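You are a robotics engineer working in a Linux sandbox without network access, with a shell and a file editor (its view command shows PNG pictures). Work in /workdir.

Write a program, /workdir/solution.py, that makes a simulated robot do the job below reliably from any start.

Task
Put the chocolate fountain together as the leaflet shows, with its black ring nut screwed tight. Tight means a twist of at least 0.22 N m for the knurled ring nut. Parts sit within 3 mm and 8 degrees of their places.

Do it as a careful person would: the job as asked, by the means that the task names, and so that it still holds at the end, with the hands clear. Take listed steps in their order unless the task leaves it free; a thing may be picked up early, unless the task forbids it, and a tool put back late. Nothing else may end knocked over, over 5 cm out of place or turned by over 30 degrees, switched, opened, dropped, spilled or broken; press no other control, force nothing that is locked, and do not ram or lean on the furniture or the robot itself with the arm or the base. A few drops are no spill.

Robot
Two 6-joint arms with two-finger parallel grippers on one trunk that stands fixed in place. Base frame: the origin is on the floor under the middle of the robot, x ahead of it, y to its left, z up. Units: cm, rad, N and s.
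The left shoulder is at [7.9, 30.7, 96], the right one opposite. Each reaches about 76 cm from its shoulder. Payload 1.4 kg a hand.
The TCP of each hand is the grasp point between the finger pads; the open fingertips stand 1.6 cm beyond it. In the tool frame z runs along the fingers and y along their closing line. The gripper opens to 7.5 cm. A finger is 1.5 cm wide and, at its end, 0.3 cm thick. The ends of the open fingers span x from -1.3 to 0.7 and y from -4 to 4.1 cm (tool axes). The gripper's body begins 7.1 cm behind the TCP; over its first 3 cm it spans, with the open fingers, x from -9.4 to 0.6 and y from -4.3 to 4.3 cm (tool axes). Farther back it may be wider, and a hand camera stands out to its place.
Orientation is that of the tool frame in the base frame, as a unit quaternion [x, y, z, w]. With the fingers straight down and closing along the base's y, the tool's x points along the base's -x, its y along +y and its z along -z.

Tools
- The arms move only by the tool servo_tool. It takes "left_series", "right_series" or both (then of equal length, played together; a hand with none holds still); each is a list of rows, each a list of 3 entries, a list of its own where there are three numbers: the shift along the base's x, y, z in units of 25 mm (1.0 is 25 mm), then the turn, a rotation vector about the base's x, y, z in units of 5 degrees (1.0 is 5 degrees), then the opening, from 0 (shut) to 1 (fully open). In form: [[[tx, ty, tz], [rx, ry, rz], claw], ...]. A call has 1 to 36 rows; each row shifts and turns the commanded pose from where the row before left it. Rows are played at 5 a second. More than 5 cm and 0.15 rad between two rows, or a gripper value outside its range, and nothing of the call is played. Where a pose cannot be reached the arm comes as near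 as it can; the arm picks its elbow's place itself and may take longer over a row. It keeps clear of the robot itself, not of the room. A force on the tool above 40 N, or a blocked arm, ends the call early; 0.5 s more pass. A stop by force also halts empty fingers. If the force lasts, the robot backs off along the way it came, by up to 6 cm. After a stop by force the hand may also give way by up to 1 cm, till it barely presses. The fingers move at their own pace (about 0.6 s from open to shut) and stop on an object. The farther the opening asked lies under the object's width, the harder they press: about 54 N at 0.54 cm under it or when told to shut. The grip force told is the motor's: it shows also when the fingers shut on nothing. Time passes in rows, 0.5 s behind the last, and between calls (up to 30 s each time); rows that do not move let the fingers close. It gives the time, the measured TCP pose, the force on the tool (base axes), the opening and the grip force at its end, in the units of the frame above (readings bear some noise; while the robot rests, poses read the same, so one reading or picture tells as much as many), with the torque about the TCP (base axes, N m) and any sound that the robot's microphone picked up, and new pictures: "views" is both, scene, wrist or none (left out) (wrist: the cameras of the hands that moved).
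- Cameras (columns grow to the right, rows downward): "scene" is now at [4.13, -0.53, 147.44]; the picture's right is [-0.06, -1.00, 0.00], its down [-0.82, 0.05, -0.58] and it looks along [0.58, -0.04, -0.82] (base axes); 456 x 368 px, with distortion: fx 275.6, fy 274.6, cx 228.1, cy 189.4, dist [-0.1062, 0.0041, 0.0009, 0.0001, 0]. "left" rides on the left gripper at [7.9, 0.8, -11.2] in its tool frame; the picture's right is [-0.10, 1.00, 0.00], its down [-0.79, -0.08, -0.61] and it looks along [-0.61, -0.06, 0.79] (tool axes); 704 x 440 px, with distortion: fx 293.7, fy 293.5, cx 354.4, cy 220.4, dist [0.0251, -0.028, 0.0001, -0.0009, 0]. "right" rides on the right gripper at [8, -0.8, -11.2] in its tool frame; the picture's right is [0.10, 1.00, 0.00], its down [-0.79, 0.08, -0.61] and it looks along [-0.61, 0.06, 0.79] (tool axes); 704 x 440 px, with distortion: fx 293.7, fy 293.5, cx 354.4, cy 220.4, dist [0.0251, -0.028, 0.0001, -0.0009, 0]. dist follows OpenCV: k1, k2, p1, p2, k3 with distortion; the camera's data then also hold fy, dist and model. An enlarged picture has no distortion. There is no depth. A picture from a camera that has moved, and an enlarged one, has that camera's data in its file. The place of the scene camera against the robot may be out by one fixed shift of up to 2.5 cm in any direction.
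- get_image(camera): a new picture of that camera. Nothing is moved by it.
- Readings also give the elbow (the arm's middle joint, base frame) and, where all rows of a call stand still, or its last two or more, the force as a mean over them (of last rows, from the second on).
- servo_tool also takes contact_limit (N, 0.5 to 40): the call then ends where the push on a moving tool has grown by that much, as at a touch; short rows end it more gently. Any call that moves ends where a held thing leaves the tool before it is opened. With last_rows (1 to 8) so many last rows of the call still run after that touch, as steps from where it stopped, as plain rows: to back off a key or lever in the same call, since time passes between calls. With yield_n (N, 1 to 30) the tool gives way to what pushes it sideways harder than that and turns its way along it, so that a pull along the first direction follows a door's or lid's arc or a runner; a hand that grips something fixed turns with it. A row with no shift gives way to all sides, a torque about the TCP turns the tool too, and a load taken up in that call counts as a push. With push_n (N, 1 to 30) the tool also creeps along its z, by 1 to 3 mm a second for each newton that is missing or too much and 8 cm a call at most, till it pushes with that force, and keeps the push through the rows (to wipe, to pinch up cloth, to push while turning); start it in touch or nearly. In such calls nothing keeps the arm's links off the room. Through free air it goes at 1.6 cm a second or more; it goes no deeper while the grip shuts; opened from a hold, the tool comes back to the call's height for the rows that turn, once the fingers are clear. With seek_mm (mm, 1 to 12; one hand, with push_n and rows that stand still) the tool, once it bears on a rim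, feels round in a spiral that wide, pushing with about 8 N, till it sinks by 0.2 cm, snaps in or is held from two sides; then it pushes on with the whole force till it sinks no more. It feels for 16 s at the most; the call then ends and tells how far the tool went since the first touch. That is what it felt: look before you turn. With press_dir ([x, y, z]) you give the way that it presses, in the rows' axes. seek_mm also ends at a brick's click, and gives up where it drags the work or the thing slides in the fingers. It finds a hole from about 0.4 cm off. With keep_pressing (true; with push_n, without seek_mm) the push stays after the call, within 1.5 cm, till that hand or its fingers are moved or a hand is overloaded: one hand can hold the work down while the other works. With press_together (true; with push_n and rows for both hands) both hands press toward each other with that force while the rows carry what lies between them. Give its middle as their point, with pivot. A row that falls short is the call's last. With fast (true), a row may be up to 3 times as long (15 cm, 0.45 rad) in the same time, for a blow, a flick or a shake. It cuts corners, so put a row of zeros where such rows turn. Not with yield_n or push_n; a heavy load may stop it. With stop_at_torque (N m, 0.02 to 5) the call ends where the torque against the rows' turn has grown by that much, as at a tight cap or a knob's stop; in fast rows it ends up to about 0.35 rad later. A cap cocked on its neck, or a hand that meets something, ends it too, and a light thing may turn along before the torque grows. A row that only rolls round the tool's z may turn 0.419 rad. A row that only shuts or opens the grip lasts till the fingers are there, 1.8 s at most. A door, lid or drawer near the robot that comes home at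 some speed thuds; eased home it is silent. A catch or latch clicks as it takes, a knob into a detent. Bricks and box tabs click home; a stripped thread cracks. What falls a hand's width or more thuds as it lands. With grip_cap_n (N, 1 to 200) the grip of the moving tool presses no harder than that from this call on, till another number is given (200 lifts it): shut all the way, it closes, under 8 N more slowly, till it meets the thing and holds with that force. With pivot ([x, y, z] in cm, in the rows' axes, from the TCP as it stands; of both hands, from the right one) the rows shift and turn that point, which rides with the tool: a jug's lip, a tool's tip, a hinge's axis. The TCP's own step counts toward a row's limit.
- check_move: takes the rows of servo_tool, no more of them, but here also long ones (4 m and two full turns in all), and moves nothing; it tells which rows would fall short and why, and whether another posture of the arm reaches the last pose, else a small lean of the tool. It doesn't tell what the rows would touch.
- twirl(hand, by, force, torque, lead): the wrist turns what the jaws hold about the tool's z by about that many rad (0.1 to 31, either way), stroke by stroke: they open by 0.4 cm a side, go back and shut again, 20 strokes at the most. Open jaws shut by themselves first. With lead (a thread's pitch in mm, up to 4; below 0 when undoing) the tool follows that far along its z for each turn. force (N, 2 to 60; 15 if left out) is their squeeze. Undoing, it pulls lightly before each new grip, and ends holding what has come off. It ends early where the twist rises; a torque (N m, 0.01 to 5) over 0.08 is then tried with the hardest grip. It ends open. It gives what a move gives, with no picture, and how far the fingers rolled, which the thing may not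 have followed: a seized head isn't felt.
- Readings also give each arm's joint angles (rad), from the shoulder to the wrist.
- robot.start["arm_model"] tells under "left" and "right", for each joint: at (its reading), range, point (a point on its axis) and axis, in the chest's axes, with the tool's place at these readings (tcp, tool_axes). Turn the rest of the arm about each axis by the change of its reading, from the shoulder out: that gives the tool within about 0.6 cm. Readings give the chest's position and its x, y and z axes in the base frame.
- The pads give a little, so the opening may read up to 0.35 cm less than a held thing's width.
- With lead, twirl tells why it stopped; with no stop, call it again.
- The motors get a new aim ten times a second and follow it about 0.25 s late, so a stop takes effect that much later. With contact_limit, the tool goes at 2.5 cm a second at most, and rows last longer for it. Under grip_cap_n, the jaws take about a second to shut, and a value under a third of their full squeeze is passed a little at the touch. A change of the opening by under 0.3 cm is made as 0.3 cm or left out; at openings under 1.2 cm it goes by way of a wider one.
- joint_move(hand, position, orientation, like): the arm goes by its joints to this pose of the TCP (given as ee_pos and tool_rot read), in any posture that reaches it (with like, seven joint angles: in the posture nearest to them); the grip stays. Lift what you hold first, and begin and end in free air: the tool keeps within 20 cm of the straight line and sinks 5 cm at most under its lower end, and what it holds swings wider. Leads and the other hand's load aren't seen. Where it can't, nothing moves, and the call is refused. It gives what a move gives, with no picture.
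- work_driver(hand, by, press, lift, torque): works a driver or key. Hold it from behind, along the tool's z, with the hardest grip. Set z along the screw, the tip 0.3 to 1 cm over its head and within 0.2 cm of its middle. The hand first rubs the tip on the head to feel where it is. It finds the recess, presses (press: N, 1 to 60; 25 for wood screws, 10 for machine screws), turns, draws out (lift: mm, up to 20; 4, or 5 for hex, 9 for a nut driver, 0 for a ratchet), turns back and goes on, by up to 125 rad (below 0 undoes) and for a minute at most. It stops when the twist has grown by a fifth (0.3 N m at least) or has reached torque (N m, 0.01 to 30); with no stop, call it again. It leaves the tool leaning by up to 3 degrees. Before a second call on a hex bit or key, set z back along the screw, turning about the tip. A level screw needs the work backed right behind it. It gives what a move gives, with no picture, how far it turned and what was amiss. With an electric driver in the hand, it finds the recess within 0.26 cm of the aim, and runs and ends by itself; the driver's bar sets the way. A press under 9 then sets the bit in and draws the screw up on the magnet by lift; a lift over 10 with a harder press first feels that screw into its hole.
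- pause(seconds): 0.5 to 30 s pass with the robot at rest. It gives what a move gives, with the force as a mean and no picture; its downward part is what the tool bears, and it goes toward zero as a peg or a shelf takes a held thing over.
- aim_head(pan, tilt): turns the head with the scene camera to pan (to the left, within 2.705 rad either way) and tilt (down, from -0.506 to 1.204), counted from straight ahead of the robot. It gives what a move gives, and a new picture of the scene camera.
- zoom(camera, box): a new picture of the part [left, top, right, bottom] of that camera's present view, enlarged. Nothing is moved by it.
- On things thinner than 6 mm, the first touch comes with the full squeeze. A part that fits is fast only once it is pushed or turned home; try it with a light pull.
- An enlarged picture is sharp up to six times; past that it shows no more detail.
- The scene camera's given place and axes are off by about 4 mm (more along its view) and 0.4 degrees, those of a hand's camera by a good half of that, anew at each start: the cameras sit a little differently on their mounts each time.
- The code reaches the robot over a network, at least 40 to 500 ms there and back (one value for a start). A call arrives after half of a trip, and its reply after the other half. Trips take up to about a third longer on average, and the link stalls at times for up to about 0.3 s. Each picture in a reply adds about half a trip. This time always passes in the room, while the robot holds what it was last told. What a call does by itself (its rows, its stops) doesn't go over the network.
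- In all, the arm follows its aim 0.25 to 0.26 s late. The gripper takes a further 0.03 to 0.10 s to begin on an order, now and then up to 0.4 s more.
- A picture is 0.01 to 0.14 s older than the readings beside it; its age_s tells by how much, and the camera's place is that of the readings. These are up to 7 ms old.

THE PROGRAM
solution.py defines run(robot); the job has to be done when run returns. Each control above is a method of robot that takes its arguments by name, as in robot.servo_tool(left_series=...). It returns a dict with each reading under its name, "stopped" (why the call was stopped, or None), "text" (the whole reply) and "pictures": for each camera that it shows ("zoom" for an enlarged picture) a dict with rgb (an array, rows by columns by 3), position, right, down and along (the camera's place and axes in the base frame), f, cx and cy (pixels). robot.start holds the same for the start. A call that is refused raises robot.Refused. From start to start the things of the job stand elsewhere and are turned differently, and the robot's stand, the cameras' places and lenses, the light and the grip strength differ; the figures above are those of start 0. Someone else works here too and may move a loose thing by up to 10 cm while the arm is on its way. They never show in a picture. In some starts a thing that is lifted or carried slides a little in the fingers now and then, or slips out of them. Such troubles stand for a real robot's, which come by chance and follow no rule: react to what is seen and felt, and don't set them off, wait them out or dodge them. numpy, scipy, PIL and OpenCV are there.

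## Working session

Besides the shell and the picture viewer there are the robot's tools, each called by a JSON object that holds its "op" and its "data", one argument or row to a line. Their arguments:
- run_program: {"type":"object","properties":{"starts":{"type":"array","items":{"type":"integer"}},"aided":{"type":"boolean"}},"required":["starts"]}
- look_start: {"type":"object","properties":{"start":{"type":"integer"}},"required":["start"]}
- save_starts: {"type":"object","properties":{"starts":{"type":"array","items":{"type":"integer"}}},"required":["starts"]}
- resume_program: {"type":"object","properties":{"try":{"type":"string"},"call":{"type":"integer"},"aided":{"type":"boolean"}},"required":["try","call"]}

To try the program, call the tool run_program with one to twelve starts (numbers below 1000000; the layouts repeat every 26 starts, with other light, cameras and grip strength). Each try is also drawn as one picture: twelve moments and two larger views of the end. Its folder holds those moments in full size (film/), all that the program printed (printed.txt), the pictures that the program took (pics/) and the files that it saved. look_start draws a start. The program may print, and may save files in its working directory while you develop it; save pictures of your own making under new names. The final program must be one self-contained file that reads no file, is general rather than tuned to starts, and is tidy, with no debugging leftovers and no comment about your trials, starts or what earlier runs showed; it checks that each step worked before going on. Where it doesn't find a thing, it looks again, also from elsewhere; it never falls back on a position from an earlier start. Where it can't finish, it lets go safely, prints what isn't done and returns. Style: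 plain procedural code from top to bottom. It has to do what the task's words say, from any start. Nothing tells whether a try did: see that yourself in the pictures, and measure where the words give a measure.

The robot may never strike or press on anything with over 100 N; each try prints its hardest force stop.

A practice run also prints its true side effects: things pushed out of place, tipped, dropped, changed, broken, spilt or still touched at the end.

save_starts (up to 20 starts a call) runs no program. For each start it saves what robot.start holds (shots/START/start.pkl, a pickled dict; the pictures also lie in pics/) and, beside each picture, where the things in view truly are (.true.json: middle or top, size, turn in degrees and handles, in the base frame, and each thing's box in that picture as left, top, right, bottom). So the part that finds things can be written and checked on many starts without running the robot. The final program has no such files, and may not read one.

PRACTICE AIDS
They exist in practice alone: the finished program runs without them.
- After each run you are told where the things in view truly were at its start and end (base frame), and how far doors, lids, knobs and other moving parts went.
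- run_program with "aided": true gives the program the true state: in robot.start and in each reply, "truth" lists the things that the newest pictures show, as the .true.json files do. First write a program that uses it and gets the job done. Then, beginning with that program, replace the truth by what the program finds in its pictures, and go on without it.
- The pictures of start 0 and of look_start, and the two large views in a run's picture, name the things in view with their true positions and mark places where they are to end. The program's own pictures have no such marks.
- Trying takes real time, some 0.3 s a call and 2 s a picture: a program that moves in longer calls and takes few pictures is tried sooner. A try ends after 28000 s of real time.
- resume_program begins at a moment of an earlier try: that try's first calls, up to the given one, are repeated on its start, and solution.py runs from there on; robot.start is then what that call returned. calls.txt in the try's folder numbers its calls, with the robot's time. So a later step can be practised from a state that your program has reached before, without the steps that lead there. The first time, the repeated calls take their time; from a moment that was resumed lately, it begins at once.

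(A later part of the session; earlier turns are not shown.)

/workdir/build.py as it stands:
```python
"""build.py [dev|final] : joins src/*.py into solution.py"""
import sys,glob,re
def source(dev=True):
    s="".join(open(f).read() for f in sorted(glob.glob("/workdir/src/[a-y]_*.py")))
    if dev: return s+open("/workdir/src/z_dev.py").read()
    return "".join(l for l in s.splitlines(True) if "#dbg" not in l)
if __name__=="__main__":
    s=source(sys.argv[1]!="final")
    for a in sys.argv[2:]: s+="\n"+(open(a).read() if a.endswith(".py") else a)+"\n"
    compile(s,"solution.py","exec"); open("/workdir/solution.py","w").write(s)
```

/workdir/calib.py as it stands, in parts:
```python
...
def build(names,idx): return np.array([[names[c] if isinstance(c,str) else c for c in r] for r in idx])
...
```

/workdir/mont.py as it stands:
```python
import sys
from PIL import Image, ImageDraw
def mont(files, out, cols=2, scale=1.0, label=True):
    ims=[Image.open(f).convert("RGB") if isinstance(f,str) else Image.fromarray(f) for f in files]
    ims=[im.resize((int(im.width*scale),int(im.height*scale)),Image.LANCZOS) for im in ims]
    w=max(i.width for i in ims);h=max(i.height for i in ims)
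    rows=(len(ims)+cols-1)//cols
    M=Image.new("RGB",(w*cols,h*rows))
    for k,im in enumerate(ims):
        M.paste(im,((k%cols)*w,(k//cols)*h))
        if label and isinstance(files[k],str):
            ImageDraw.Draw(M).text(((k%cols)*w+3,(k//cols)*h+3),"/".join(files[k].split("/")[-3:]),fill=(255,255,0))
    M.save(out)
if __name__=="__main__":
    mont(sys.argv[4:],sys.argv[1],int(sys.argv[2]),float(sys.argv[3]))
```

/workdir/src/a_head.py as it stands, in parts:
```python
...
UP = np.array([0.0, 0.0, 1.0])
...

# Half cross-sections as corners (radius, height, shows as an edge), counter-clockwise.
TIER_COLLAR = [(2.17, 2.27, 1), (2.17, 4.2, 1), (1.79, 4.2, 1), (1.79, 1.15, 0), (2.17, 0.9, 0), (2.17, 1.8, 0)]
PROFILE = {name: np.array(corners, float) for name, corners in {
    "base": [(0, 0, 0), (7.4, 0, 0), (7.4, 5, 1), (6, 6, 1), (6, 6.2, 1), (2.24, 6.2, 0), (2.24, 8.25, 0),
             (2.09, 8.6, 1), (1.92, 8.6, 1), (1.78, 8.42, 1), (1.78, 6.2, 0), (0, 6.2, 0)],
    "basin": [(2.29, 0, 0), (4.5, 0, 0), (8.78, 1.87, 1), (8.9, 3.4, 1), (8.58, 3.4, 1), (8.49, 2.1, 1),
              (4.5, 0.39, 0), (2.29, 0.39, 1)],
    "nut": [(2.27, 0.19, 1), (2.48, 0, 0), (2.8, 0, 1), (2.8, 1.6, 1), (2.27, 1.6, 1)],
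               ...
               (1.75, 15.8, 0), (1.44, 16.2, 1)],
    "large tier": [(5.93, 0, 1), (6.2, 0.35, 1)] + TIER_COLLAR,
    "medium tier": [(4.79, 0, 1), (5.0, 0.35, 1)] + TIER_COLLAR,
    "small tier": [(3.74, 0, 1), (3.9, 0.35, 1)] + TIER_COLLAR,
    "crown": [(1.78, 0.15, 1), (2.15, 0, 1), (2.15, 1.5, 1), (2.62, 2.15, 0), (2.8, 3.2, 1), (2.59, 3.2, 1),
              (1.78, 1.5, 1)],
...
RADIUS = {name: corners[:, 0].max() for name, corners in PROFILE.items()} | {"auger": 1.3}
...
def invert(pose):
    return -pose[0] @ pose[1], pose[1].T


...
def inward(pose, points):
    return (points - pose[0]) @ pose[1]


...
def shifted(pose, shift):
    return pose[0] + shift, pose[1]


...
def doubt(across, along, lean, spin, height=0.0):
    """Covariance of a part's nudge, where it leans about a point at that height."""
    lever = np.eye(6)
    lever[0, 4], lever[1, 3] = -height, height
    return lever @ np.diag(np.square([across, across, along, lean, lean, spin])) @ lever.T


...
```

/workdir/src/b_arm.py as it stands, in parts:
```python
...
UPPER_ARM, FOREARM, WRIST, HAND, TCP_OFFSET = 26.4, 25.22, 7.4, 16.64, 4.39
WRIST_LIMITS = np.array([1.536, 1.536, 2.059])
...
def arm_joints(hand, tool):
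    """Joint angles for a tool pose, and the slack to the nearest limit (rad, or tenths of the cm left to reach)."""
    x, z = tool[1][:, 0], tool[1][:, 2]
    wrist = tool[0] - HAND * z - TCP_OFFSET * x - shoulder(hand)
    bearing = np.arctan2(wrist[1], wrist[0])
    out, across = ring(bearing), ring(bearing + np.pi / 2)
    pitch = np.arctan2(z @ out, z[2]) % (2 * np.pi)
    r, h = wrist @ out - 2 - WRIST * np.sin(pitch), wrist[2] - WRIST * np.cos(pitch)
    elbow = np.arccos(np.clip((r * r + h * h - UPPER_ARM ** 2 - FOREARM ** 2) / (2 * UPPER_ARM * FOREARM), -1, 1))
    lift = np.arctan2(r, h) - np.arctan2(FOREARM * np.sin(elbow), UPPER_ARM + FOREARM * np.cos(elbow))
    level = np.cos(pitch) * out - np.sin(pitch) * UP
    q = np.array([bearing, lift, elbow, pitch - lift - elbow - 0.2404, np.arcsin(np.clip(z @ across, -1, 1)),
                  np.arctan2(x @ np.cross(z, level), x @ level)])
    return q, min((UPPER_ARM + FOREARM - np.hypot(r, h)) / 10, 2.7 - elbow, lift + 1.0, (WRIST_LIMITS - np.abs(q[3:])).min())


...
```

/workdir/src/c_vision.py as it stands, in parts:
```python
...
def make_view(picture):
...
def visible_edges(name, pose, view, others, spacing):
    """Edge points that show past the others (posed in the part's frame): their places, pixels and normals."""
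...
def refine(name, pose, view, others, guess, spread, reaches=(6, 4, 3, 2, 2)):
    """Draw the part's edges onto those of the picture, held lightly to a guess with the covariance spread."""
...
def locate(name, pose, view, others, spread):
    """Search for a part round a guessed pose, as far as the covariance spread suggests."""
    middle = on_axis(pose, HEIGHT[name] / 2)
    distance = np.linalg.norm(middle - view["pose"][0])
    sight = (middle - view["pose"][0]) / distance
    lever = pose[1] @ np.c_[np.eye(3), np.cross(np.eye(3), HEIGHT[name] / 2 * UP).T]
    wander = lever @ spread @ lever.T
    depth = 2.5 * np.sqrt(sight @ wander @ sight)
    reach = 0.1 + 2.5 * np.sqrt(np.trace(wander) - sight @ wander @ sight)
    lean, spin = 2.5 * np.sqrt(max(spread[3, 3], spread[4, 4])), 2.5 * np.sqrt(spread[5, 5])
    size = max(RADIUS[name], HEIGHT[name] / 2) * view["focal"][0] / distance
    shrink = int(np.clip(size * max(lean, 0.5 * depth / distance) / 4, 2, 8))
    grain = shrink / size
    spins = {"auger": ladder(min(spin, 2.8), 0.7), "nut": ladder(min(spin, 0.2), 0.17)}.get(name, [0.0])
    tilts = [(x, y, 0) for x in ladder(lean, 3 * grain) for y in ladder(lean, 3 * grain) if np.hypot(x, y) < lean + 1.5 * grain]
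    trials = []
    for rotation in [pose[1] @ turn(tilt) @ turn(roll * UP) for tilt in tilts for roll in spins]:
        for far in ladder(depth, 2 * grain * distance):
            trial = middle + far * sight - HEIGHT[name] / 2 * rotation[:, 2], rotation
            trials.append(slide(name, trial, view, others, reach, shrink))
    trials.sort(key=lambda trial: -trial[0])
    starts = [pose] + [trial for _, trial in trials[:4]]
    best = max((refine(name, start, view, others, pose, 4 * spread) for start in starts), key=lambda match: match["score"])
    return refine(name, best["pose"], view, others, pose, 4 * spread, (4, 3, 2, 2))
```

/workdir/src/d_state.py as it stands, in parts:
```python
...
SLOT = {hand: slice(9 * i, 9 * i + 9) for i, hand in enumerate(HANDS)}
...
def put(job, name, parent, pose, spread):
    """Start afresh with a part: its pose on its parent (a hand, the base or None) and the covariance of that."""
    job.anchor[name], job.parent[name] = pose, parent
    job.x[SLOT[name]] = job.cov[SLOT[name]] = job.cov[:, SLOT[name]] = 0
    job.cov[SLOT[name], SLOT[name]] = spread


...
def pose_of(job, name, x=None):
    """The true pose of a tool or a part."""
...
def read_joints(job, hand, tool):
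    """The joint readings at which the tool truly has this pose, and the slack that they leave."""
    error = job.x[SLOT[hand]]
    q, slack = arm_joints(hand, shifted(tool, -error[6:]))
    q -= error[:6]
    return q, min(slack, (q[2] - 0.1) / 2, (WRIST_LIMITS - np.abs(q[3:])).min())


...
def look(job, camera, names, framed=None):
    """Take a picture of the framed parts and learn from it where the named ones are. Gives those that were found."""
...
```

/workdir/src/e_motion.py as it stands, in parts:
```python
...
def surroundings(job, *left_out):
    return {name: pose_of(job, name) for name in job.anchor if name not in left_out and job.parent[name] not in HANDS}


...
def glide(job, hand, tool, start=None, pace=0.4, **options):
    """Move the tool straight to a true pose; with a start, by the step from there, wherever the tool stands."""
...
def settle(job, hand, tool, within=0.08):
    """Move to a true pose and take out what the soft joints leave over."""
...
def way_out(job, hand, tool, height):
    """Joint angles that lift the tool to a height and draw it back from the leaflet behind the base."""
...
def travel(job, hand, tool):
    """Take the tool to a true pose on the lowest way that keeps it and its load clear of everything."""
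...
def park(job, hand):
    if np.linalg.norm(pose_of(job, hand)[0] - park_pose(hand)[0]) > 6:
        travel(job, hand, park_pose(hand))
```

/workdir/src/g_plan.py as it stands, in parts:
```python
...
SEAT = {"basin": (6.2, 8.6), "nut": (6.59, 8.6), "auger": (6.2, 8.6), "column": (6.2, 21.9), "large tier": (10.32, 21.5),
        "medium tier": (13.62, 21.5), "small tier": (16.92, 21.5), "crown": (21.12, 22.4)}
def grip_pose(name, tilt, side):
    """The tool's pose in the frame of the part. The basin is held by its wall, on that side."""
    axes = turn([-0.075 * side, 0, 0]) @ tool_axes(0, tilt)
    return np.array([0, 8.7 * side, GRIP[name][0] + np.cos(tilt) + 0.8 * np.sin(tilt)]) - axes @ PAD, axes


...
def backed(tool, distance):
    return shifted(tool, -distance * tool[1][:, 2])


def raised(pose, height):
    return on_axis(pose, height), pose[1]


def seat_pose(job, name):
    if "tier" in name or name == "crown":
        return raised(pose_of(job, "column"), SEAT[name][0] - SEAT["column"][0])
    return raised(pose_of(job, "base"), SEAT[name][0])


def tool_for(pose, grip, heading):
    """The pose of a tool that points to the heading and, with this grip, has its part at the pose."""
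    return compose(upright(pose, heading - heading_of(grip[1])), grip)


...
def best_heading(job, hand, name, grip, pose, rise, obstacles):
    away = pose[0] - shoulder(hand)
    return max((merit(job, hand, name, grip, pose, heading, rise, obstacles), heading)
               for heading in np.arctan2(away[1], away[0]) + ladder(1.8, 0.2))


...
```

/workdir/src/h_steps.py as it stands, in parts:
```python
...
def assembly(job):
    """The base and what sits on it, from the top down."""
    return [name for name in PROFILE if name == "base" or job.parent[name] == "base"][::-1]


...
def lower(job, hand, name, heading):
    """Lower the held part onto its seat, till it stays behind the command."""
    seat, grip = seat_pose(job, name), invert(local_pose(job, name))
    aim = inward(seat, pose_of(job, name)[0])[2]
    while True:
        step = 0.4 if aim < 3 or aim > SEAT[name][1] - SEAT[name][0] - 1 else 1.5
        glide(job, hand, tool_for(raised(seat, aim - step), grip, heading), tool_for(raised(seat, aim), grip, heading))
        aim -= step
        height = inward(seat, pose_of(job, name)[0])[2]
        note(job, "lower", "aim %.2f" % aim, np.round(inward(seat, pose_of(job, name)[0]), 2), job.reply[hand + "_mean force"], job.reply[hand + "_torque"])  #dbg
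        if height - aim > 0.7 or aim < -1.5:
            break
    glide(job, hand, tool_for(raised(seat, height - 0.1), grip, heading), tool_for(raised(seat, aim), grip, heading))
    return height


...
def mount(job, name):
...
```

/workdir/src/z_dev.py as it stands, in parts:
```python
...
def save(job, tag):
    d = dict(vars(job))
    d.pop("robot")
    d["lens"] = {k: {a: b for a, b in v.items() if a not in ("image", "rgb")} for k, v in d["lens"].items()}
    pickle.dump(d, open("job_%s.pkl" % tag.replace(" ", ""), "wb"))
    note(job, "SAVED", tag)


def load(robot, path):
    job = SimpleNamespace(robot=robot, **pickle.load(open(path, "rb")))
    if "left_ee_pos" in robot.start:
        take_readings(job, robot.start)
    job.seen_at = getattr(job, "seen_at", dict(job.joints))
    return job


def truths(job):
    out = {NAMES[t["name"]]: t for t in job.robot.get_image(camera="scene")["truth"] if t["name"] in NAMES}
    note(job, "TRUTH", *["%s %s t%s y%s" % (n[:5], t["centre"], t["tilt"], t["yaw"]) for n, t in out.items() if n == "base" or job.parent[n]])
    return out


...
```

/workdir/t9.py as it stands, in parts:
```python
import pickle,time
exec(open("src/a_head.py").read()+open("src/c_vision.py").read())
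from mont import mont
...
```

```bash
cd /workdir; python - <<'EOF'
s=open("src/c_vision.py").read()
s=s.replace("np.clip(size * max(lean, 0.5 * depth / distance) / 4, 2, 8)","np.clip(size * min(max(lean, 0.5 * depth / distance), 0.2) / 4, 2, 8)")
open("src/c_vision.py","w").write(s)
s=open("src/h_steps.py").read()
s=s.replace('''    aim = inward(seat, pose_of(job, name)[0])[2]
    while True:
''','''    aim = inward(seat, pose_of(job, name)[0])[2]
    trail = [(aim, aim)]
    while True:
''')
s=s.replace('''        if height - aim > 0.7 or aim < -1.5:
            break
    glide(job, hand, tool_for(raised(seat, height - 0.1), grip, heading), tool_for(raised(seat, aim), grip, heading))
''','''        pressed = max((old_aim - aim) - (old_height - height) for old_aim, old_height in trail[-3:])
        trail.append((aim, height))
        if pressed > 0.6 or aim < -2.5:
            break
    glide(job, hand, tool_for(raised(seat, aim + pressed), grip, heading), tool_for(raised(seat, aim), grip, heading))
''')
s=s.replace('''np.round(inward(seat, pose_of(job, name)[0]), 2), job''','''np.round(inward(seat, pose_of(job, name)[0]), 2).tolist(), job''')
open("src/h_steps.py","w").write(s)
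EOF
tail -3 runs/015_start0/calls.txt; cat > e6.py <<'EOF'
def run(robot):
    job = load(robot, "/workdir/runs/015_start0/job_column.pkl")
    for name in ("large tier", "medium tier", "small tier", "crown"):
        mount(job, name)
        truths(job)
        save(job, name)
    park(job, "left")
    park(job, "right")
    look(job, "scene", assembly(job))
EOF
python build.py dev e6.py
```

```text
318 550.4 s servo_tool
319 550.5 s zoom
320 551.7 s get_image
```

{"op": "resume_program", "data": {
  "try": "015_start0",
  "call": 319,
  "aided": true
}}

```text
start 0: the program crashed; ended at 576 s after 13 calls; force stops 0; side effects: wj tier large is still touched; picture: runs/016_start0/film.png
truly, at the start (base frame, cm): fountain base middle [45.9, -1.3, 78.3], turned -111.0 degrees; fountain basin middle [59.4, 28.8, 76.7], turned -88.0 degrees; fountain auger middle [57.4, -37.9, 82.8], turned -86.0 degrees; fountain column middle [77.2, -35.1, 82.1], turned -124.0 degrees; large fountain tier middle [63.4, -21.5, 77.1], turned -3.0 degrees; medium fountain tier middle [44.2, -26.1, 77.1], turned 12.0 degrees; small fountain tier middle [40.4, -41.6, 76.8], turned 161.0 degrees; fountain crown middle [44.8, 37.3, 76.6], turned 21.0 degrees; knurled ring nut middle [40.1, 20.8, 75.8], turned 113.0 degrees; green peg board middle [55.4, -30.5, 75.3], turned -86.0 degrees; green draining board middle [54.6, 28.7, 74.5], turned -88.0 degrees
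truly, at the end (base frame, cm): fountain base middle [45.6, -1.4, 78.3], turned -119.0 degrees; fountain basin middle [45.9, -1.6, 81.9], turned -124.0 degrees; fountain column middle [45.9, -1.5, 88.3], turned -84.0 degrees; large fountain tier middle [46.8, -2.1, 101.4], turned 100.0 degrees; medium fountain tier middle [44.2, -26.1, 77.1], turned 12.0 degrees; fountain crown middle [44.8, 37.3, 76.6], turned 21.0 degrees; knurled ring nut middle [45.9, -1.5, 81.4], turned 3.0 degrees; green peg board middle [55.4, -30.5, 75.3], turned -86.0 degrees; green draining board middle [54.6, 28.7, 74.5], turned -88.0 degrees
  550 look 1 s: large s0.34 n42 odd0.6 d0.01 0.1deg 
  550 take large tier right [[0.92 0.   1.62 1.33]] -0.07
  550 travel right height 104 short 0.5 ends 2.9 3.0
  556 look 2 r: large s0.46 n459 odd1.6 d0.15 0.7deg 
  560 look 3 r: large s0.37 n523 odd1.0 d0.08 0.2deg 
  564 grip 4.2 53.9
  566 look 4 r: large s0.33 n401 odd3.2 d0.68 0.7deg 
  566 in hand [ 0.66 -0.19 -0.11] [-0.  -0.6  0. ]
  566 travel right height 118 short 1.5 ends 0.3 3.2
  576    TEXT right hand out of reach, approached as far as the arm can: row 6 (row 6: joint 4 at its end (1 is at the shoulder); short by 1.0 cm and 0.07 rad)
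Traceback (most recent call last):
  File "solution.py", line 1066, in run
    mount(job, name)
    ~~~~~^^^^^^^^^^^
  File "solution.py", line 968, in mount
    heading = line_up(job, hand, name)
  File "solution.py", line 866, in line_up
    travel(job, hand, tool_for(raised(seat_pose(job, name), rise + 3), grip, heading))
    ~~~~~~^^^^^^^^^^^^^^^^^^^^^^^^^^^^^^^^^^^^^^^^^^^^^^^^^^^^^^^^^^^^^^^^^^^^^^^^^^^^
  File "solution.py", line 720, in travel
    play(job, hand, tools)
    ~~~~^^^^^^^^^^^^^^^^^^
  File "solution.py", line 636, in play
    raise Trouble(f"the {hand} arm fell short")
<run_path>.Trouble: the right arm fell short
```

```bash
cd /workdir; grep -av "^      .*odd[^R]*$" runs/016_start0/printed.txt | cut -c1-120 | sed -n '1,/SAVED large/p'
```

```text
  550 look 1 s: large s0.34 n42 odd0.6 d0.01 0.1deg 
  550 take large tier right [[0.92 0.   1.62 1.33]] -0.07
  550 travel right height 104 short 0.5 ends 2.9 3.0
  556 look 2 r: large s0.46 n459 odd1.6 d0.15 0.7deg 
  560 look 3 r: large s0.37 n523 odd1.0 d0.08 0.2deg 
  564 grip 4.2 53.9
  566 look 4 r: large s0.33 n401 odd3.2 d0.68 0.7deg 
  566 in hand [ 0.66 -0.19 -0.11] [-0.  -0.6  0. ]
  566 travel right height 118 short 1.5 ends 0.3 3.2
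  576    TEXT right hand out of reach, approached as far as the arm can: row 6 (row 6: joint 4 at its end (1 is at the s
Traceback (most recent call last):
  File "solution.py", line 1066, in run
    mount(job, name)
    ~~~~~^^^^^^^^^^^
  File "solution.py", line 968, in mount
    heading = line_up(job, hand, name)
  File "solution.py", line 866, in line_up
    travel(job, hand, tool_for(raised(seat_pose(job, name), rise + 3), grip, heading))
    ~~~~~~^^^^^^^^^^^^^^^^^^^^^^^^^^^^^^^^^^^^^^^^^^^^^^^^^^^^^^^^^^^^^^^^^^^^^^^^^^^^
  File "solution.py", line 720, in travel
    play(job, hand, tools)
    ~~~~^^^^^^^^^^^^^^^^^^
  File "solution.py", line 636, in play
    raise Trouble(f"the {hand} arm fell short")
<run_path>.Trouble: the right arm fell short
```

```bash
cd /workdir; python mont.py tmp/a.png 2 0.9 runs/016_start0/dbg/00{1,2,3,4}.jpg
```

```text
(no output)
```

View /workdir/tmp/a.png

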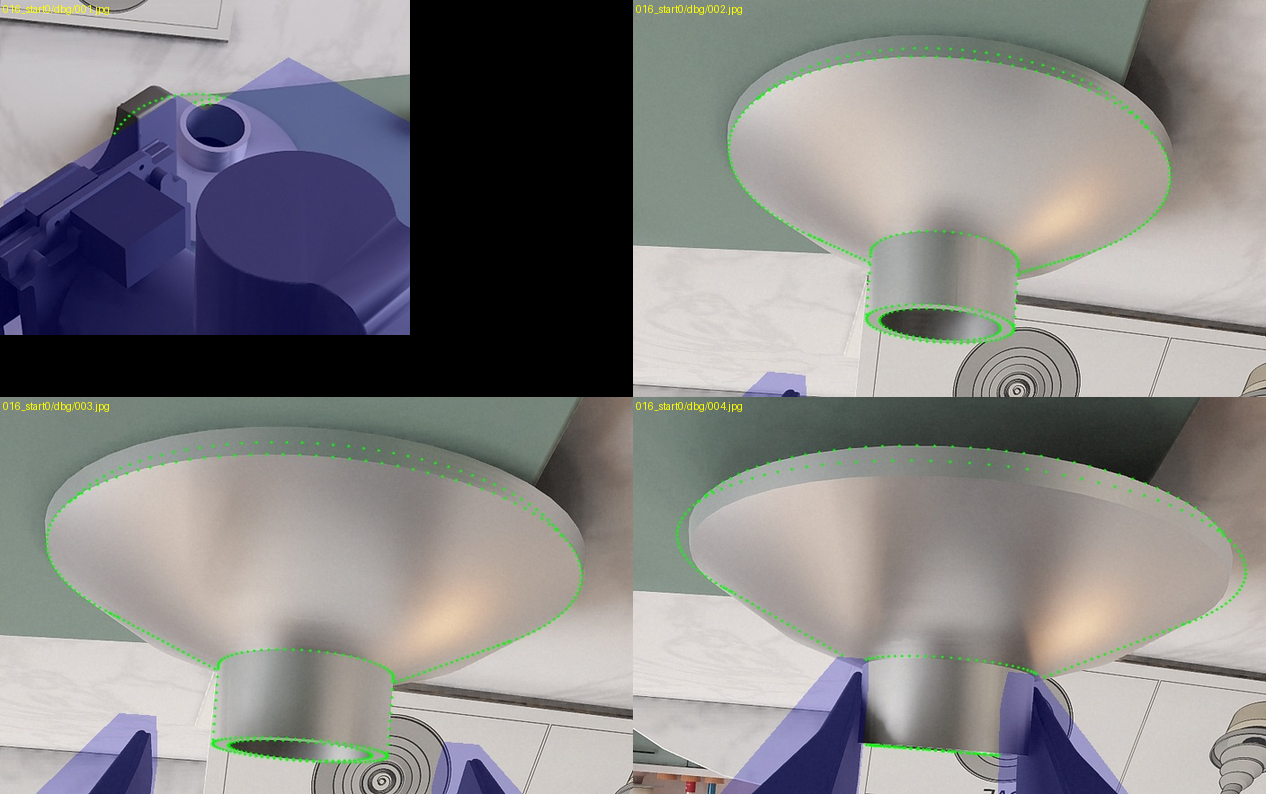

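```bash
cd /workdir; tail -3 runs/016_start0/calls.txt; cat > t11.py <<'EOF'
import build
exec(build.source())
job=load(SimpleNamespace(start={}),"runs/015_start0/job_column.pkl")
name="large tier"; hand="right"
grip=grip_pose(name,.92,0); put(job,name,hand,invert(grip),doubt(.1,.1,.1,.1))
rise = SEAT[name][1] - SEAT[name][0]
m,h=best_heading(job, hand, name, grip, seat_pose(job, name), rise + 2, surroundings(job)); print(m,h)
tool=tool_for(raised(seat_pose(job, name), rise + 3), grip, h)
print(tool[0],np.round(read_joints(job,hand,tool)[0],2))
for H in (102,110,118): print(np.round(way_out(job,hand,tool,H),2))
print(np.round(job.x[:18],3))
EOF
python t11.py; cat > e7.py <<'EOF'
def run(robot):
    job = load(robot, "/workdir/runs/015_start0/job_column.pkl")
    park(job, "right")
    put(job, "small tier", None, (pose_of(job, "small tier")[0], np.eye(3)), doubt(1.2, 1.2, 0.14, 0.01))
    for name in ("large tier", "medium tier", "small tier", "crown"):
        look(job, "scene", [name])
    for name in ("medium tier", "small tier", "crown"):
        hand = "left" if name == "crown" else "right"
        for tilt in (0.95, 0.6):
            grip = grip_pose(name, tilt, 0)
            m, heading = best_heading(job, hand, name, grip, pose_of(job, name), 3, surroundings(job, name))
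            print(name, m, heading)
            travel(job, hand, backed(tool_for(pose_of(job, name), grip, heading), 7))
            look(job, hand, [name])
            settle(job, hand, backed(tool_for(pose_of(job, name), grip, heading), 2), 0.2)
            look(job, hand, [name])
            settle(job, hand, backed(tool_for(pose_of(job, name), grip, heading), 7), 0.5)
EOF
python build.py dev e7.py
```

```text
330 566.2 s zoom
331 574.5 s servo_tool
332 576.3 s servo_tool
1.3293135013648971 0.6094687300421728
[ 45.00533811  -2.76963047 103.80355861] [0.62 0.18 1.45 0.35 0.01 0.07]
[[0.62 0.18 1.45 0.35 0.01 0.07]
 [0.62 0.18 1.45 0.35 0.01 0.07]
 [0.62 0.18 1.45 0.35 0.01 0.07]]
[[0.62 0.17 1.33 0.47 0.01 0.07]
 [0.62 0.19 1.19 0.6  0.01 0.07]
 [0.62 0.19 1.19 0.6  0.01 0.07]]
[[0.62 0.2  1.14 0.64 0.01 0.07]
 [0.62 0.33 0.67 0.98 0.01 0.07]
 [0.62 0.33 0.67 0.98 0.01 0.07]]
[ 0.006  0.012 -0.011  0.    -0.     0.036 -0.664 -0.712  1.298  0.003
  0.011  0.002 -0.01  -0.015 -0.059 -0.538 -0.882  1.668]
```

{"op": "resume_program", "data": {
  "try": "015_start0",
  "call": 319,
  "aided": true
}}

```text
start 0: the program crashed; ended at 588 s after 22 calls; force stops 0; side effects: none; picture: runs/017_start0/film.png
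truly, at the start (base frame, cm): fountain base middle [45.9, -1.3, 78.3], turned -111.0 degrees; fountain basin middle [59.4, 28.8, 76.7], turned -88.0 degrees; fountain auger middle [57.4, -37.9, 82.8], turned -86.0 degrees; fountain column middle [77.2, -35.1, 82.1], turned -124.0 degrees; large fountain tier middle [63.4, -21.5, 77.1], turned -3.0 degrees; medium fountain tier middle [44.2, -26.1, 77.1], turned 12.0 degrees; small fountain tier middle [40.4, -41.6, 76.8], turned 161.0 degrees; fountain crown middle [44.8, 37.3, 76.6], turned 21.0 degrees; knurled ring nut middle [40.1, 20.8, 75.8], turned 113.0 degrees; green peg board middle [55.4, -30.5, 75.3], turned -86.0 degrees; green draining board middle [54.6, 28.7, 74.5], turned -88.0 degrees
truly, at the end (base frame, cm): fountain base middle [45.6, -1.4, 78.3], turned -119.0 degrees; fountain basin middle [45.9, -1.6, 81.9], turned -124.0 degrees; fountain column middle [45.9, -1.5, 88.3], turned -84.0 degrees; large fountain tier middle [63.4, -21.5, 77.1], turned -3.0 degrees; medium fountain tier middle [44.2, -26.1, 77.1], turned 12.0 degrees; small fountain tier middle [40.4, -41.6, 76.8], turned 161.0 degrees; fountain crown middle [44.8, 37.3, 76.6], turned 21.0 degrees; knurled ring nut middle [45.9, -1.5, 81.4], turned 3.0 degrees; green peg board middle [55.4, -30.5, 75.3], turned -86.0 degrees
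  550 travel right height 109 short 0.5 ends 2.9 6.0
  558 look 1 s: large s0.78 n276 odd1.1 d0.36 0.1deg 
  558 look 2 s: mediu s0.72 n264 odd1.3 d0.42 0.0deg 
  558 look 3 s: small s0.33 n215 odd0.0 d1.40 11.0deg REJECTED
  558 look 4 s: crown s0.75 n196 odd0.9 d0.32 0.1deg 
medium tier 1.285240700732262 0.6756985553776209
  558 travel right height 92 short -0.4 ends 6.0 4.6
  564 look 5 r: mediu s0.45 n445 odd2.3 d0.38 1.1deg 
  568 look 6 r: mediu s0.39 n526 odd1.3 d0.09 0.2deg 
medium tier 1.999612561250411 0.07568029190424368
  570 travel right height 84 short 0.2 ends 4.4 4.9
  573 look 7 r: mediu s0.59 n404 odd1.1 d0.20 0.1deg 
  575 look 8 r: mediu s0.53 n495 odd0.9 d0.06 0.1deg 
small tier -0.17202273307813246 1.0747651391462165
  578 travel right height 99 short 0.2 ends 4.9 3.6
  584 look 9 r: small s0.26 n431 odd0.0 d1.74 9.3deg REJECTED
  588 look 10 r: small s0.38 n432 odd1.9 d1.67 10.3deg 
Traceback (most recent call last):
  File "solution.py", line 1079, in run
    settle(job, hand, backed(tool_for(pose_of(job, name), grip, heading), 7), 0.5)
    ~~~~~~^^^^^^^^^^^^^^^^^^^^^^^^^^^^^^^^^^^^^^^^^^^^^^^^^^^^^^^^^^^^^^^^^^^^^^^^
  File "solution.py", line 668, in settle
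    glide(job, hand, tool)
    ~~~~~^^^^^^^^^^^^^^^^^
  File "solution.py", line 657, in glide
    raise Trouble(f"the {hand} arm cannot reach there")
<run_path>.Trouble: the right arm cannot reach there
```

```bash
cd /workdir; cat > dv.py <<'EOF'
import build,json,pickle,time
exec(build.source())
from mont import mont
def dbgview(f):
    d=pickle.load(open(f,"rb")); R=d["pose"][1]
    v=make_view(dict(position=d["pose"][0],right=R[:,0],down=R[:,1],along=R[:,2],f=d["focal"][0],cx=d["centre"][0],cy=d["centre"][1],rgb=cv2.imdecode(d["rgb"],1)))
    v["mask"]=cv2.imdecode(d["mask"],0); return v,d
def over(name,pose,v,others={},size=(440,400),sp=6):
    P,uv,n=visible_edges(name,pose,v,others,sp)
    lo=np.maximum(uv.min(0)-15,0); hi=uv.max(0)+15; s=min(size[0]/(hi-lo)[0],size[1]/(hi-lo)[1])
    im=cv2.resize((255*(v["rgb"]/255)**.8).astype(np.uint8),None,fx=s,fy=s,interpolation=cv2.INTER_CUBIC)
    for u in (uv+.5)*s-.5: cv2.circle(im,(int(u[0]*16),int(u[1]*16)),14,(255,0,0),-1,cv2.LINE_AA,4)
    return im[int(lo[1]*s):int(hi[1]*s),int(lo[0]*s):int(hi[0]*s)]
EOF
python mont.py tmp/a.png 2 0.9 runs/017_start0/dbg/0{03,06,09,10}.jpg
```

```text
(no output)
```

View /workdir/tmp/a.png

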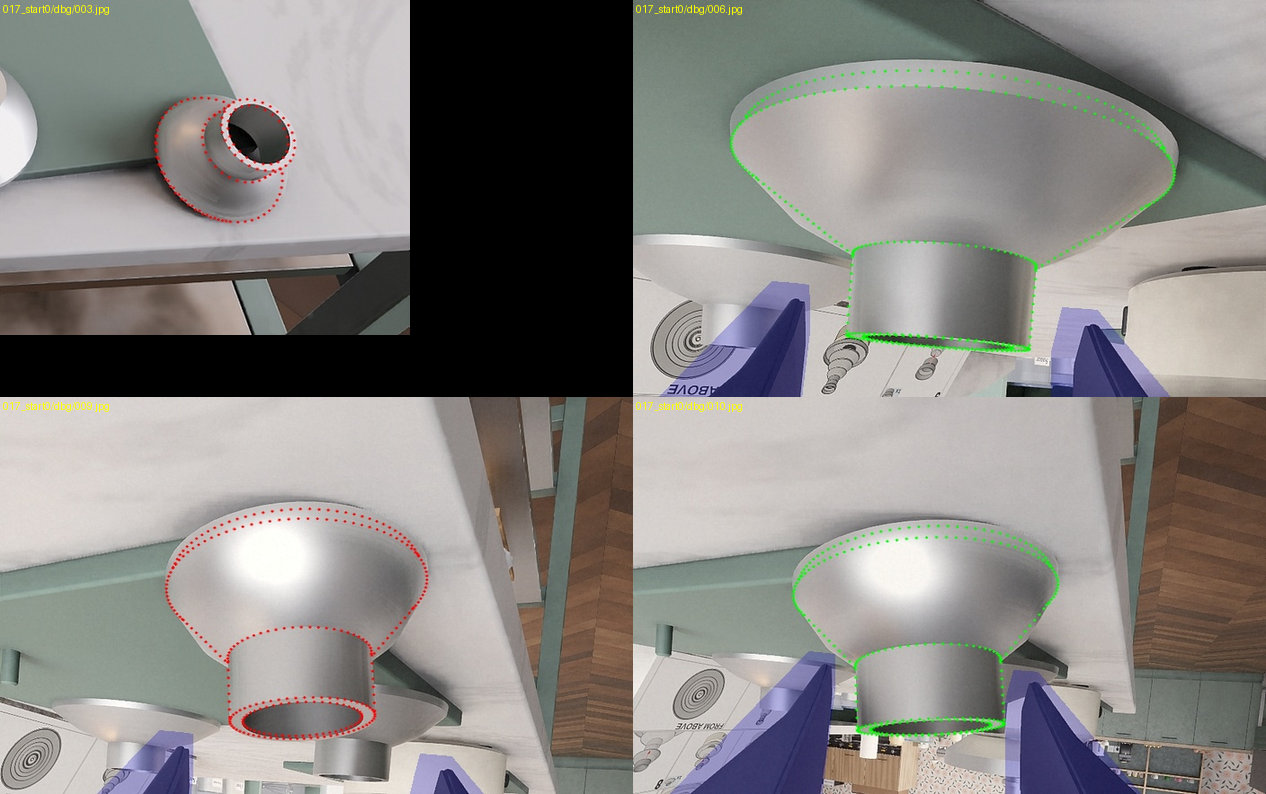

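```bash
cd /workdir; cat > t12.py <<'EOF'
exec(open("dv.py").read())
F=pickle.load(open("tmp/fits0.pkl","rb"))
V={"large tier":["016_start0/dbg/002","016_start0/dbg/003","017_start0/dbg/001"],"medium tier":["017_start0/dbg/00%d"%i for i in (2,5,6,7,8)],"small tier":["017_start0/dbg/%03d"%i for i in (3,9,10)]}
def prof(p):
    R,Rb,band,b1,b2,j,ro,ri=p
    c=lambda s,b:(R+(ro-R)*s,band+(j-band)*s+b,0)
    return np.array([(Rb-.3,0,0),(Rb,0,1),(R,band,1),c(1/3,b1),c(2/3,b2),(ro,j,1),(ro,4.2,1),(ri,4.2,1),(ri,1.15,0),(2.17,.9,0),(2.17,1.8,0)])
out=[]
for n in V:
    R=RADIUS[n]; p=np.array([R,R,.42,.1,.1,2.27,2.17,1.79]); PROFILE[n]=prof(p); M=[]
    for f in V[n]:
        v,d=dbgview("runs/"+f+".pkl"); M.append([v,locate(n,d["guess"],v,{},doubt(.7,.7,.14 if n[0]=="s" else .03,.01))["pose"]])
    for run,tag,nn,scene,pic,f,r,t in F:
        if nn==n and (scene or " zoom" in tag):
            v=make_view(pic); m=locate(n,(f["pos"] if scene else np.array(t["centre"])-UP*2.1,np.eye(3)),v,{},doubt(1,1,.03+np.radians(t["tilt"])/1.5,.01)); M.append([v,m["pose"]])
    def total(): return [refine(n,q,v,{},q,doubt(1,1,.1,.01),(3,2,2)) for v,q in M]
    for k in (2,1,1,.5,.5):
        for i,st in enumerate((.02,.02,.03,.03,.03,.03,.01,.01)):
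            sc=[]
            for s in (-1,0,1):
                q=p.copy(); q[i]+=s*k*st; PROFILE[n]=prof(q); sc.append(np.mean([m["score"] for m in total()]))
            p[i]+=(np.argmax(sc)-1)*k*st; PROFILE[n]=prof(p)
        for e,m in zip(M,total()): e[1]=m["pose"]
    print(n,np.round(p,3),np.round([m["score"] for m in total()],2))
    out+=[over(n,M[i][1],M[i][0],size=(660,330)) for i in ((0,1) if n[0]=="l" else (1,2))]
mont(out,"tmp/a.png",2,1)
EOF
time python t12.py
```

```text
large tier [ 6.14   6.17   0.405  0.19  -0.05   2.3    2.145  1.78 ] [0.59 0.48 0.74]
medium tier [4.95  4.99  0.405 0.175 0.175 2.285 2.145 1.785] [0.67 0.64 0.55 0.72 0.68]
small tier [3.87  3.92  0.36  0.235 0.22  2.27  2.15  1.785] [0.54 0.57 0.53]
real	0m25.791s
user	0m25.423s
sys	0m0.290s
```

View /workdir/tmp/a.png

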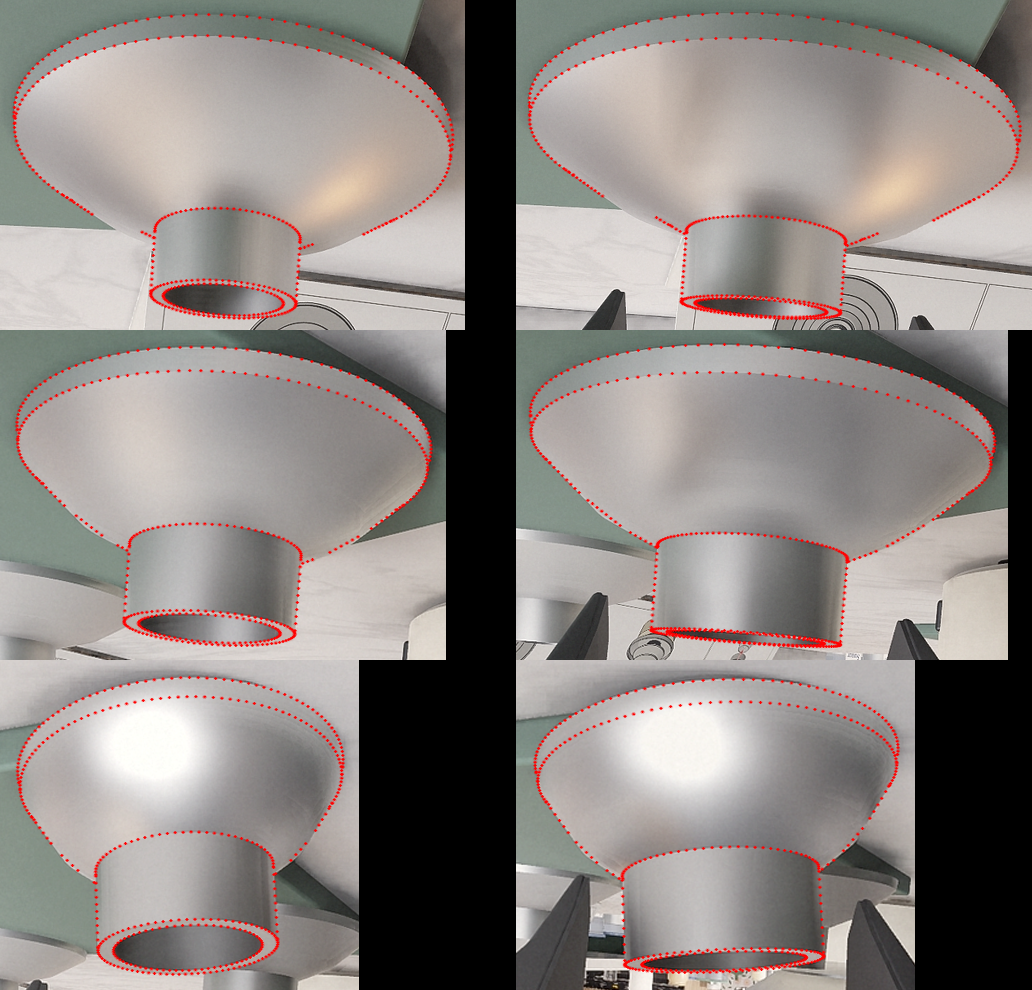

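```bash
cd /workdir; python - <<'EOF'
s=open("src/a_head.py").read()
a=s.index("# Half cross-sections"); b=s.index("PROFILE = ")
s=s[:a]+'''
def tier(radius):
    dome = [(radius + (2.15 - radius) * share, 0.59 + 1.89 * share, 0) for share in (1 / 3, 2 / 3)]
    return [(radius - 0.3, 0, 0), (radius, 0, 1), (radius - 0.04, 0.4, 1), *dome, (2.15, 2.29, 1), (2.15, 4.2, 1),
            (1.785, 4.2, 1), (1.785, 1.15, 0), (2.15, 0.9, 0), (2.15, 1.8, 0)]


# Half cross-sections as corners (radius, height, shows as an edge), counter-clockwise.
'''+s[b:]
a=s.index('    "large tier": ['); b=s.index('    "crown": [')
s=s[:a]+'''    "large tier": tier(6.19),
    "medium tier": tier(5.0),
    "small tier": tier(3.91),
'''+s[b:]
open("src/a_head.py","w").write(s)
s=open("src/b_arm.py").read()
s=s.replace('''    return q, min((UPPER_ARM + FOREARM - np.hypot(r, h)) / 10, 2.7 - elbow, lift + 1.0, (WRIST_LIMITS - np.abs(q[3:])).min())
''','''    return q, UPPER_ARM + FOREARM - np.hypot(r, h)
''')
s=s.replace('''"""Joint angles for a tool pose, and the slack to the nearest limit (rad, or tenths of the cm left to reach)."""''','''"""Joint angles for a tool pose, and how much farther the arm could stretch."""''')
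open("src/b_arm.py","w").write(s)
s=open("src/d_state.py").read()
s=s.replace('''    """The joint readings at which the tool truly has this pose, and the slack that they leave."""
    error = job.x[SLOT[hand]]
    q, slack = arm_joints(hand, shifted(tool, -error[6:]))
    q -= error[:6]
    return q, min(slack, (q[2] - 0.1) / 2, (WRIST_LIMITS - np.abs(q[3:])).min())
''','''    """The joint readings at which the tool truly has this pose, and their slack (rad, or tenths of the cm left to reach)."""
    error = job.x[SLOT[hand]]
    q, spare = arm_joints(hand, shifted(tool, -error[6:]))
    q -= error[:6]
    wrist = (WRIST_LIMITS - np.abs(q[3:])).min() * np.cos(q[4])
    return q, min(spare / 10, (q[2] - 0.2) / 2, 2.7 - q[2], q[1] + 1.0, wrist)
''')
open("src/d_state.py","w").write(s)
EOF
cat > e6.py <<'EOF'
def run(robot):
    job = load(robot, "/workdir/runs/015_start0/job_column.pkl")
    park(job, "right")
    put(job, "small tier", None, (pose_of(job, "small tier")[0], np.eye(3)), doubt(1.2, 1.2, 0.14, 0.01))
    look(job, "scene", ["small tier"])
    for name in ("large tier", "medium tier", "small tier", "crown"):
        mount(job, name)
        truths(job)
        save(job, name)
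    park(job, "left")
    park(job, "right")
    look(job, "scene", assembly(job))
EOF
python build.py dev e6.py
```

```text
(no output)
```

{"op": "resume_program", "data": {
  "try": "015_start0",
  "call": 319,
  "aided": true
}}

```text
start 0: the program ran to its end; ended at 840 s after 206 calls; force stops 0; side effects: none; picture: runs/018_start0/film.png
truly, at the start (base frame, cm): fountain base middle [45.9, -1.3, 78.3], turned -111.0 degrees; fountain basin middle [59.4, 28.8, 76.7], turned -88.0 degrees; fountain auger middle [57.4, -37.9, 82.8], turned -86.0 degrees; fountain column middle [77.2, -35.1, 82.1], turned -124.0 degrees; large fountain tier middle [63.4, -21.5, 77.1], turned -3.0 degrees; medium fountain tier middle [44.2, -26.1, 77.1], turned 12.0 degrees; small fountain tier middle [40.4, -41.6, 76.8], turned 161.0 degrees; fountain crown middle [44.8, 37.3, 76.6], turned 21.0 degrees; knurled ring nut middle [40.1, 20.8, 75.8], turned 113.0 degrees; green peg board middle [55.4, -30.5, 75.3], turned -86.0 degrees; green draining board middle [54.6, 28.7, 74.5], turned -88.0 degrees
truly, at the end (base frame, cm): fountain base middle [45.6, -1.4, 78.3], turned -119.0 degrees; fountain basin middle [45.9, -1.6, 81.9], turned -124.0 degrees; fountain auger middle [45.9, -1.5, 88.0], turned -55.0 degrees; fountain column middle [45.9, -1.5, 88.3], turned -86.0 degrees; large fountain tier middle [46.0, -1.5, 86.5], turned 93.0 degrees; medium fountain tier middle [46.0, -1.5, 89.7], turned 31.0 degrees; small fountain tier middle [46.0, -1.5, 92.9], turned -98.0 degrees; fountain crown middle [45.9, -1.5, 96.6], turned -27.0 degrees
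g REJECTED
           basin s0.73 n371 odd0.6 d0.02 0.1deg 
           base s0.34 n21 odd0.6 d0.01 0.0deg 
  807 look 41 l: crown s0.60 n288 odd0.4 d0.02 0.0deg 
           small s0.55 n249 odd1.0 d0.06 0.0deg 
           colum s0.50 n40 odd0.7 d0.02 0.1deg 
           auger s0.44 n16 odd0.5 d0.02 0.1deg 
           basin s0.51 n24 odd2.1 d0.10 0.3deg 
  807 in hand [-0.03  0.    0.01] [ 0.   0.1 -0. ]
  807 off [ 0.1 -0.   2.3]
  813 look 42 s: crown s0.27 n27 odd0.0 d0.03 0.0deg REJECTED
           small s0.45 n179 odd0.7 d0.03 0.1deg 
           mediu s0.61 n119 odd0.6 d0.01 0.1deg 
           large s0.69 n142 odd0.7 d0.01 0.0deg 
           basin s0.73 n365 odd0.8 d0.02 0.1deg 
           base s0.35 n22 odd0.2 d0.00 0.0deg 
  813 look 43 l: crown s0.61 n287 odd0.3 d0.01 0.0deg 
           small s0.48 n266 odd1.2 d0.07 0.0deg 
           mediu s0.53 n17 odd0.9 d0.03 0.1deg 
           colum s0.37 n14 odd0.5 d0.01 0.1deg 
           basin s0.58 n33 odd1.4 d0.04 0.2deg 
  813 in hand [-0.03 -0.    0.01] [ 0.   0.1 -0. ]
  813 off [-0.05  0.03  1.63]
  820 lower aim 1.29 [-0.02, -0.04, 1.28] [1.38, -1.1, 1.09] [0.0, 0.06, -0.03]
  822 lower aim 0.89 [-0.1, 0.02, 0.75] [1.87, -1.19, 0.96] [0.05, -0.02, -0.01]
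  823 lower aim 0.49 [-0.05, 0.0, 0.35] [2.05, -1.34, 1.17] [0.04, 0.02, 0.0]
  824 lower aim 0.09 [-0.05, -0.03, -0.11] [1.37, -0.87, 0.66] [0.0, -0.01, 0.01]
  825 lower aim -0.31 [-0.01, -0.05, -0.13] [1.95, -1.29, 1.74] [0.0, -0.02, -0.01]
  826 lower aim -0.71 [0.07, -0.3, -0.12] [1.53, -0.48, 2.82] [0.04, 0.06, 0.02]
  831 look 44 l: crown s0.58 n422 odd1.3 d0.12 0.1deg 
           small s0.58 n150 odd1.2 d0.08 0.1deg 
           colum s0.30 n12 odd0.0 d0.01 0.0deg REJECTED
  831 seated crown [-1.000e-02  1.000e-02  2.102e+01] [-0.  -0.1]
  831 TRUTH base [45.6, -1.4, 78.3] t0 y-119.0 basin [45.9, -1.6, 81.9] t0 y-124.0 colum [45.9, -1.5, 88.3] t0 y-86.0 large [46.0, -1.5, 86.5] t0 y93.0 mediu [46.0, -1.5, 89.7] t0 y31.0 small [46.0, -1.5, 92.9] t0 y-98.0 crown [45.9, -1.5, 96.6] t0 y-27.0
  831 SAVED crown
  831 travel left height 108 short -1.1 ends 3.2 6.0
  839 look 45 s: crown s0.63 n192 odd0.3 d0.01 0.0deg 
           small s0.41 n153 odd0.6 d0.03 0.1deg 
           mediu s0.63 n127 odd0.5 d0.01 0.1deg 
           large s0.72 n150 odd0.8 d0.02 0.1deg 
           colum s0.54 n24 odd0.4 d0.00 0.0deg 
           auger s0.34 n15 odd0.5 d0.00 0.1deg 
           basin s0.73 n388 odd0.9 d0.02 0.1deg 
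           base s0.38 n23 odd0.6 d0.01 0.1deg
```

```bash
cd /workdir; grep -av "^      .*odd[^R]*$" runs/018_start0/printed.txt | cut -c1-110 | sed -n '1,/SAVED large/p' | sed 's/\] \[[-0-9., ]*\]$/]/'
```

```text
  550 travel right height 109 short 0.5 ends 2.9 6.0
  558 look 1 s: small s0.54 n233 odd1.9 d1.65 10.7deg 
  558 look 2 s: large s0.74 n328 odd1.4 d0.35 0.1deg 
  558 take large tier right [[0.92 0.   1.64 1.33]] -0.07
  558 travel right height 84 short 0.1 ends 6.0 3.1
  564 look 3 r: large s0.59 n456 odd1.7 d0.33 0.7deg 
  568 look 4 r: large s0.52 n512 odd2.2 d0.20 0.3deg 
  572 grip 4.23 53.8
  574 look 5 r: large s0.46 n395 odd1.1 d0.21 0.2deg 
  574 in hand [ 0.02 -0.21  0.04]
  574 travel right height 110 short 0.0 ends 0.2 3.1
  584 look 6 s: large s0.77 n200 odd1.7 d0.34 0.1deg 
  584 look 7 r: large s0.50 n374 odd0.7 d0.02 0.3deg 
  584 in hand [-0.01 -0.   -0.  ]
  584 off [ 0.38 -0.25 14.48]
  591 look 8 s: large s0.78 n210 odd1.0 d0.12 0.2deg 
  591 look 9 r: large s0.49 n374 odd0.3 d0.01 0.0deg 
  591 in hand [-0.01 -0.   -0.  ]
  591 off [-0.05  0.09 12.18]
  597 look 10 s: large s0.78 n215 odd3.2 d0.15 0.1deg 
  597 look 11 r: large s0.49 n375 odd0.3 d0.01 0.0deg 
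  597 in hand [-0.01 -0.   -0.  ]
  597 off [ 0.03  0.1  11.91]
  604 lower aim 11.17 [0.13, -0.11, 11.55] [-1.01, -0.06, -1.29]
  605 lower aim 10.77 [0.05, -0.03, 11.2] [3.4, 0.36, 0.45]
  606 lower aim 10.37 [0.02, -0.03, 10.72] [2.13, 0.72, 0.21]
  607 lower aim 9.97 [0.1, -0.05, 10.49] [0.88, 0.43, -0.05]
  609 lower aim 8.47 [0.08, -0.0, 9.05] [2.8, 0.39, 0.04]
  610 lower aim 6.97 [0.02, -0.06, 7.76] [1.05, 0.44, 0.25]
  612 lower aim 5.47 [-0.03, -0.12, 6.35] [0.7, 0.48, -0.02]
  613 lower aim 3.97 [0.08, -0.19, 4.91] [-0.78, -0.03, -0.14]
  614 lower aim 2.47 [0.05, -0.13, 3.37] [-1.05, -0.39, -0.08]
  616 lower aim 2.07 [0.05, -0.14, 2.92] [-0.61, 0.37, 0.02]
  617 lower aim 1.67 [0.04, -0.11, 2.53] [0.15, -0.02, 0.27]
  618 lower aim 1.27 [-0.0, -0.11, 2.26] [0.14, 0.36, -0.11]
  619 lower aim 0.87 [-0.0, -0.1, 1.72] [-0.38, 0.19, -0.13]
  621 lower aim 0.47 [0.06, -0.12, 1.42] [-0.27, 0.35, 0.19]
  622 lower aim 0.07 [0.04, -0.1, 1.16] [0.41, 0.24, 0.5]
  623 lower aim -0.33 [-0.01, -0.08, 0.61] [0.13, 0.29, 0.68]
  624 lower aim -0.73 [0.0, -0.07, 0.14] [-0.27, 0.07, 0.05]
  625 lower aim -1.13 [0.02, 0.05, -0.13] [0.85, 0.57, 1.14]
  627 lower aim -1.53 [0.1, 0.07, -0.16] [0.46, -0.69, 2.46]
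  628 lower aim -1.93 [0.13, 0.16, -0.15] [0.12, -1.13, 3.67]
  632 look 12 r: large s0.54 n391 odd1.0 d0.16 0.2deg 
           nut s0.17 n62 odd0.0 d0.08 0.2deg REJECTED
  632 seated large tier [ 0.09  0.02 10.38]
  632 TRUTH base [45.6, -1.4, 78.3] t0 y-119.0 basin [45.9, -1.6, 81.9] t0 y-124.0 colum [45.9, -1.5, 88.3] t0
  632 SAVED large tier
```

```bash
cd /workdir; python -c "
from PIL import Image
im=Image.open('runs/018_start0/film.png'); print(im.size); im.crop((0,im.height*0.52,im.width,im.height)).save('tmp/a.png')"; ls runs/018_start0/film; grep -a "seated\|take\|grip \|in hand" runs/018_start0/printed.txt | grep -av "0\. *\]" | cut -c1-100 | head -20
```

```text
(1280, 1000)
00_550s.png
01_582s.png
02_613s.png
03_634s.png
04_668s.png
05_702s.png
06_702s.png
07_740s.png
08_771s.png
09_812s.png
10_832s.png
11_840s.png
  558 take large tier right [[0.92 0.   1.64 1.33]] -0.07
  572 grip 4.23 53.8
  632 take medium tier right [[0.8  0.   1.99 1.85]] 0.28
  651 grip 4.2 53.9
  701 take small tier right [[0.77 0.   1.92 1.85]] -1.15
  720 grip 4.2 53.9
  770 take crown left [[0.73 0.   2.   2.  ]] 0.16
  791 grip 5.34 54.0
  831 seated crown [-1.000e-02  1.000e-02  2.102e+01] [-0.  -0.1]
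```

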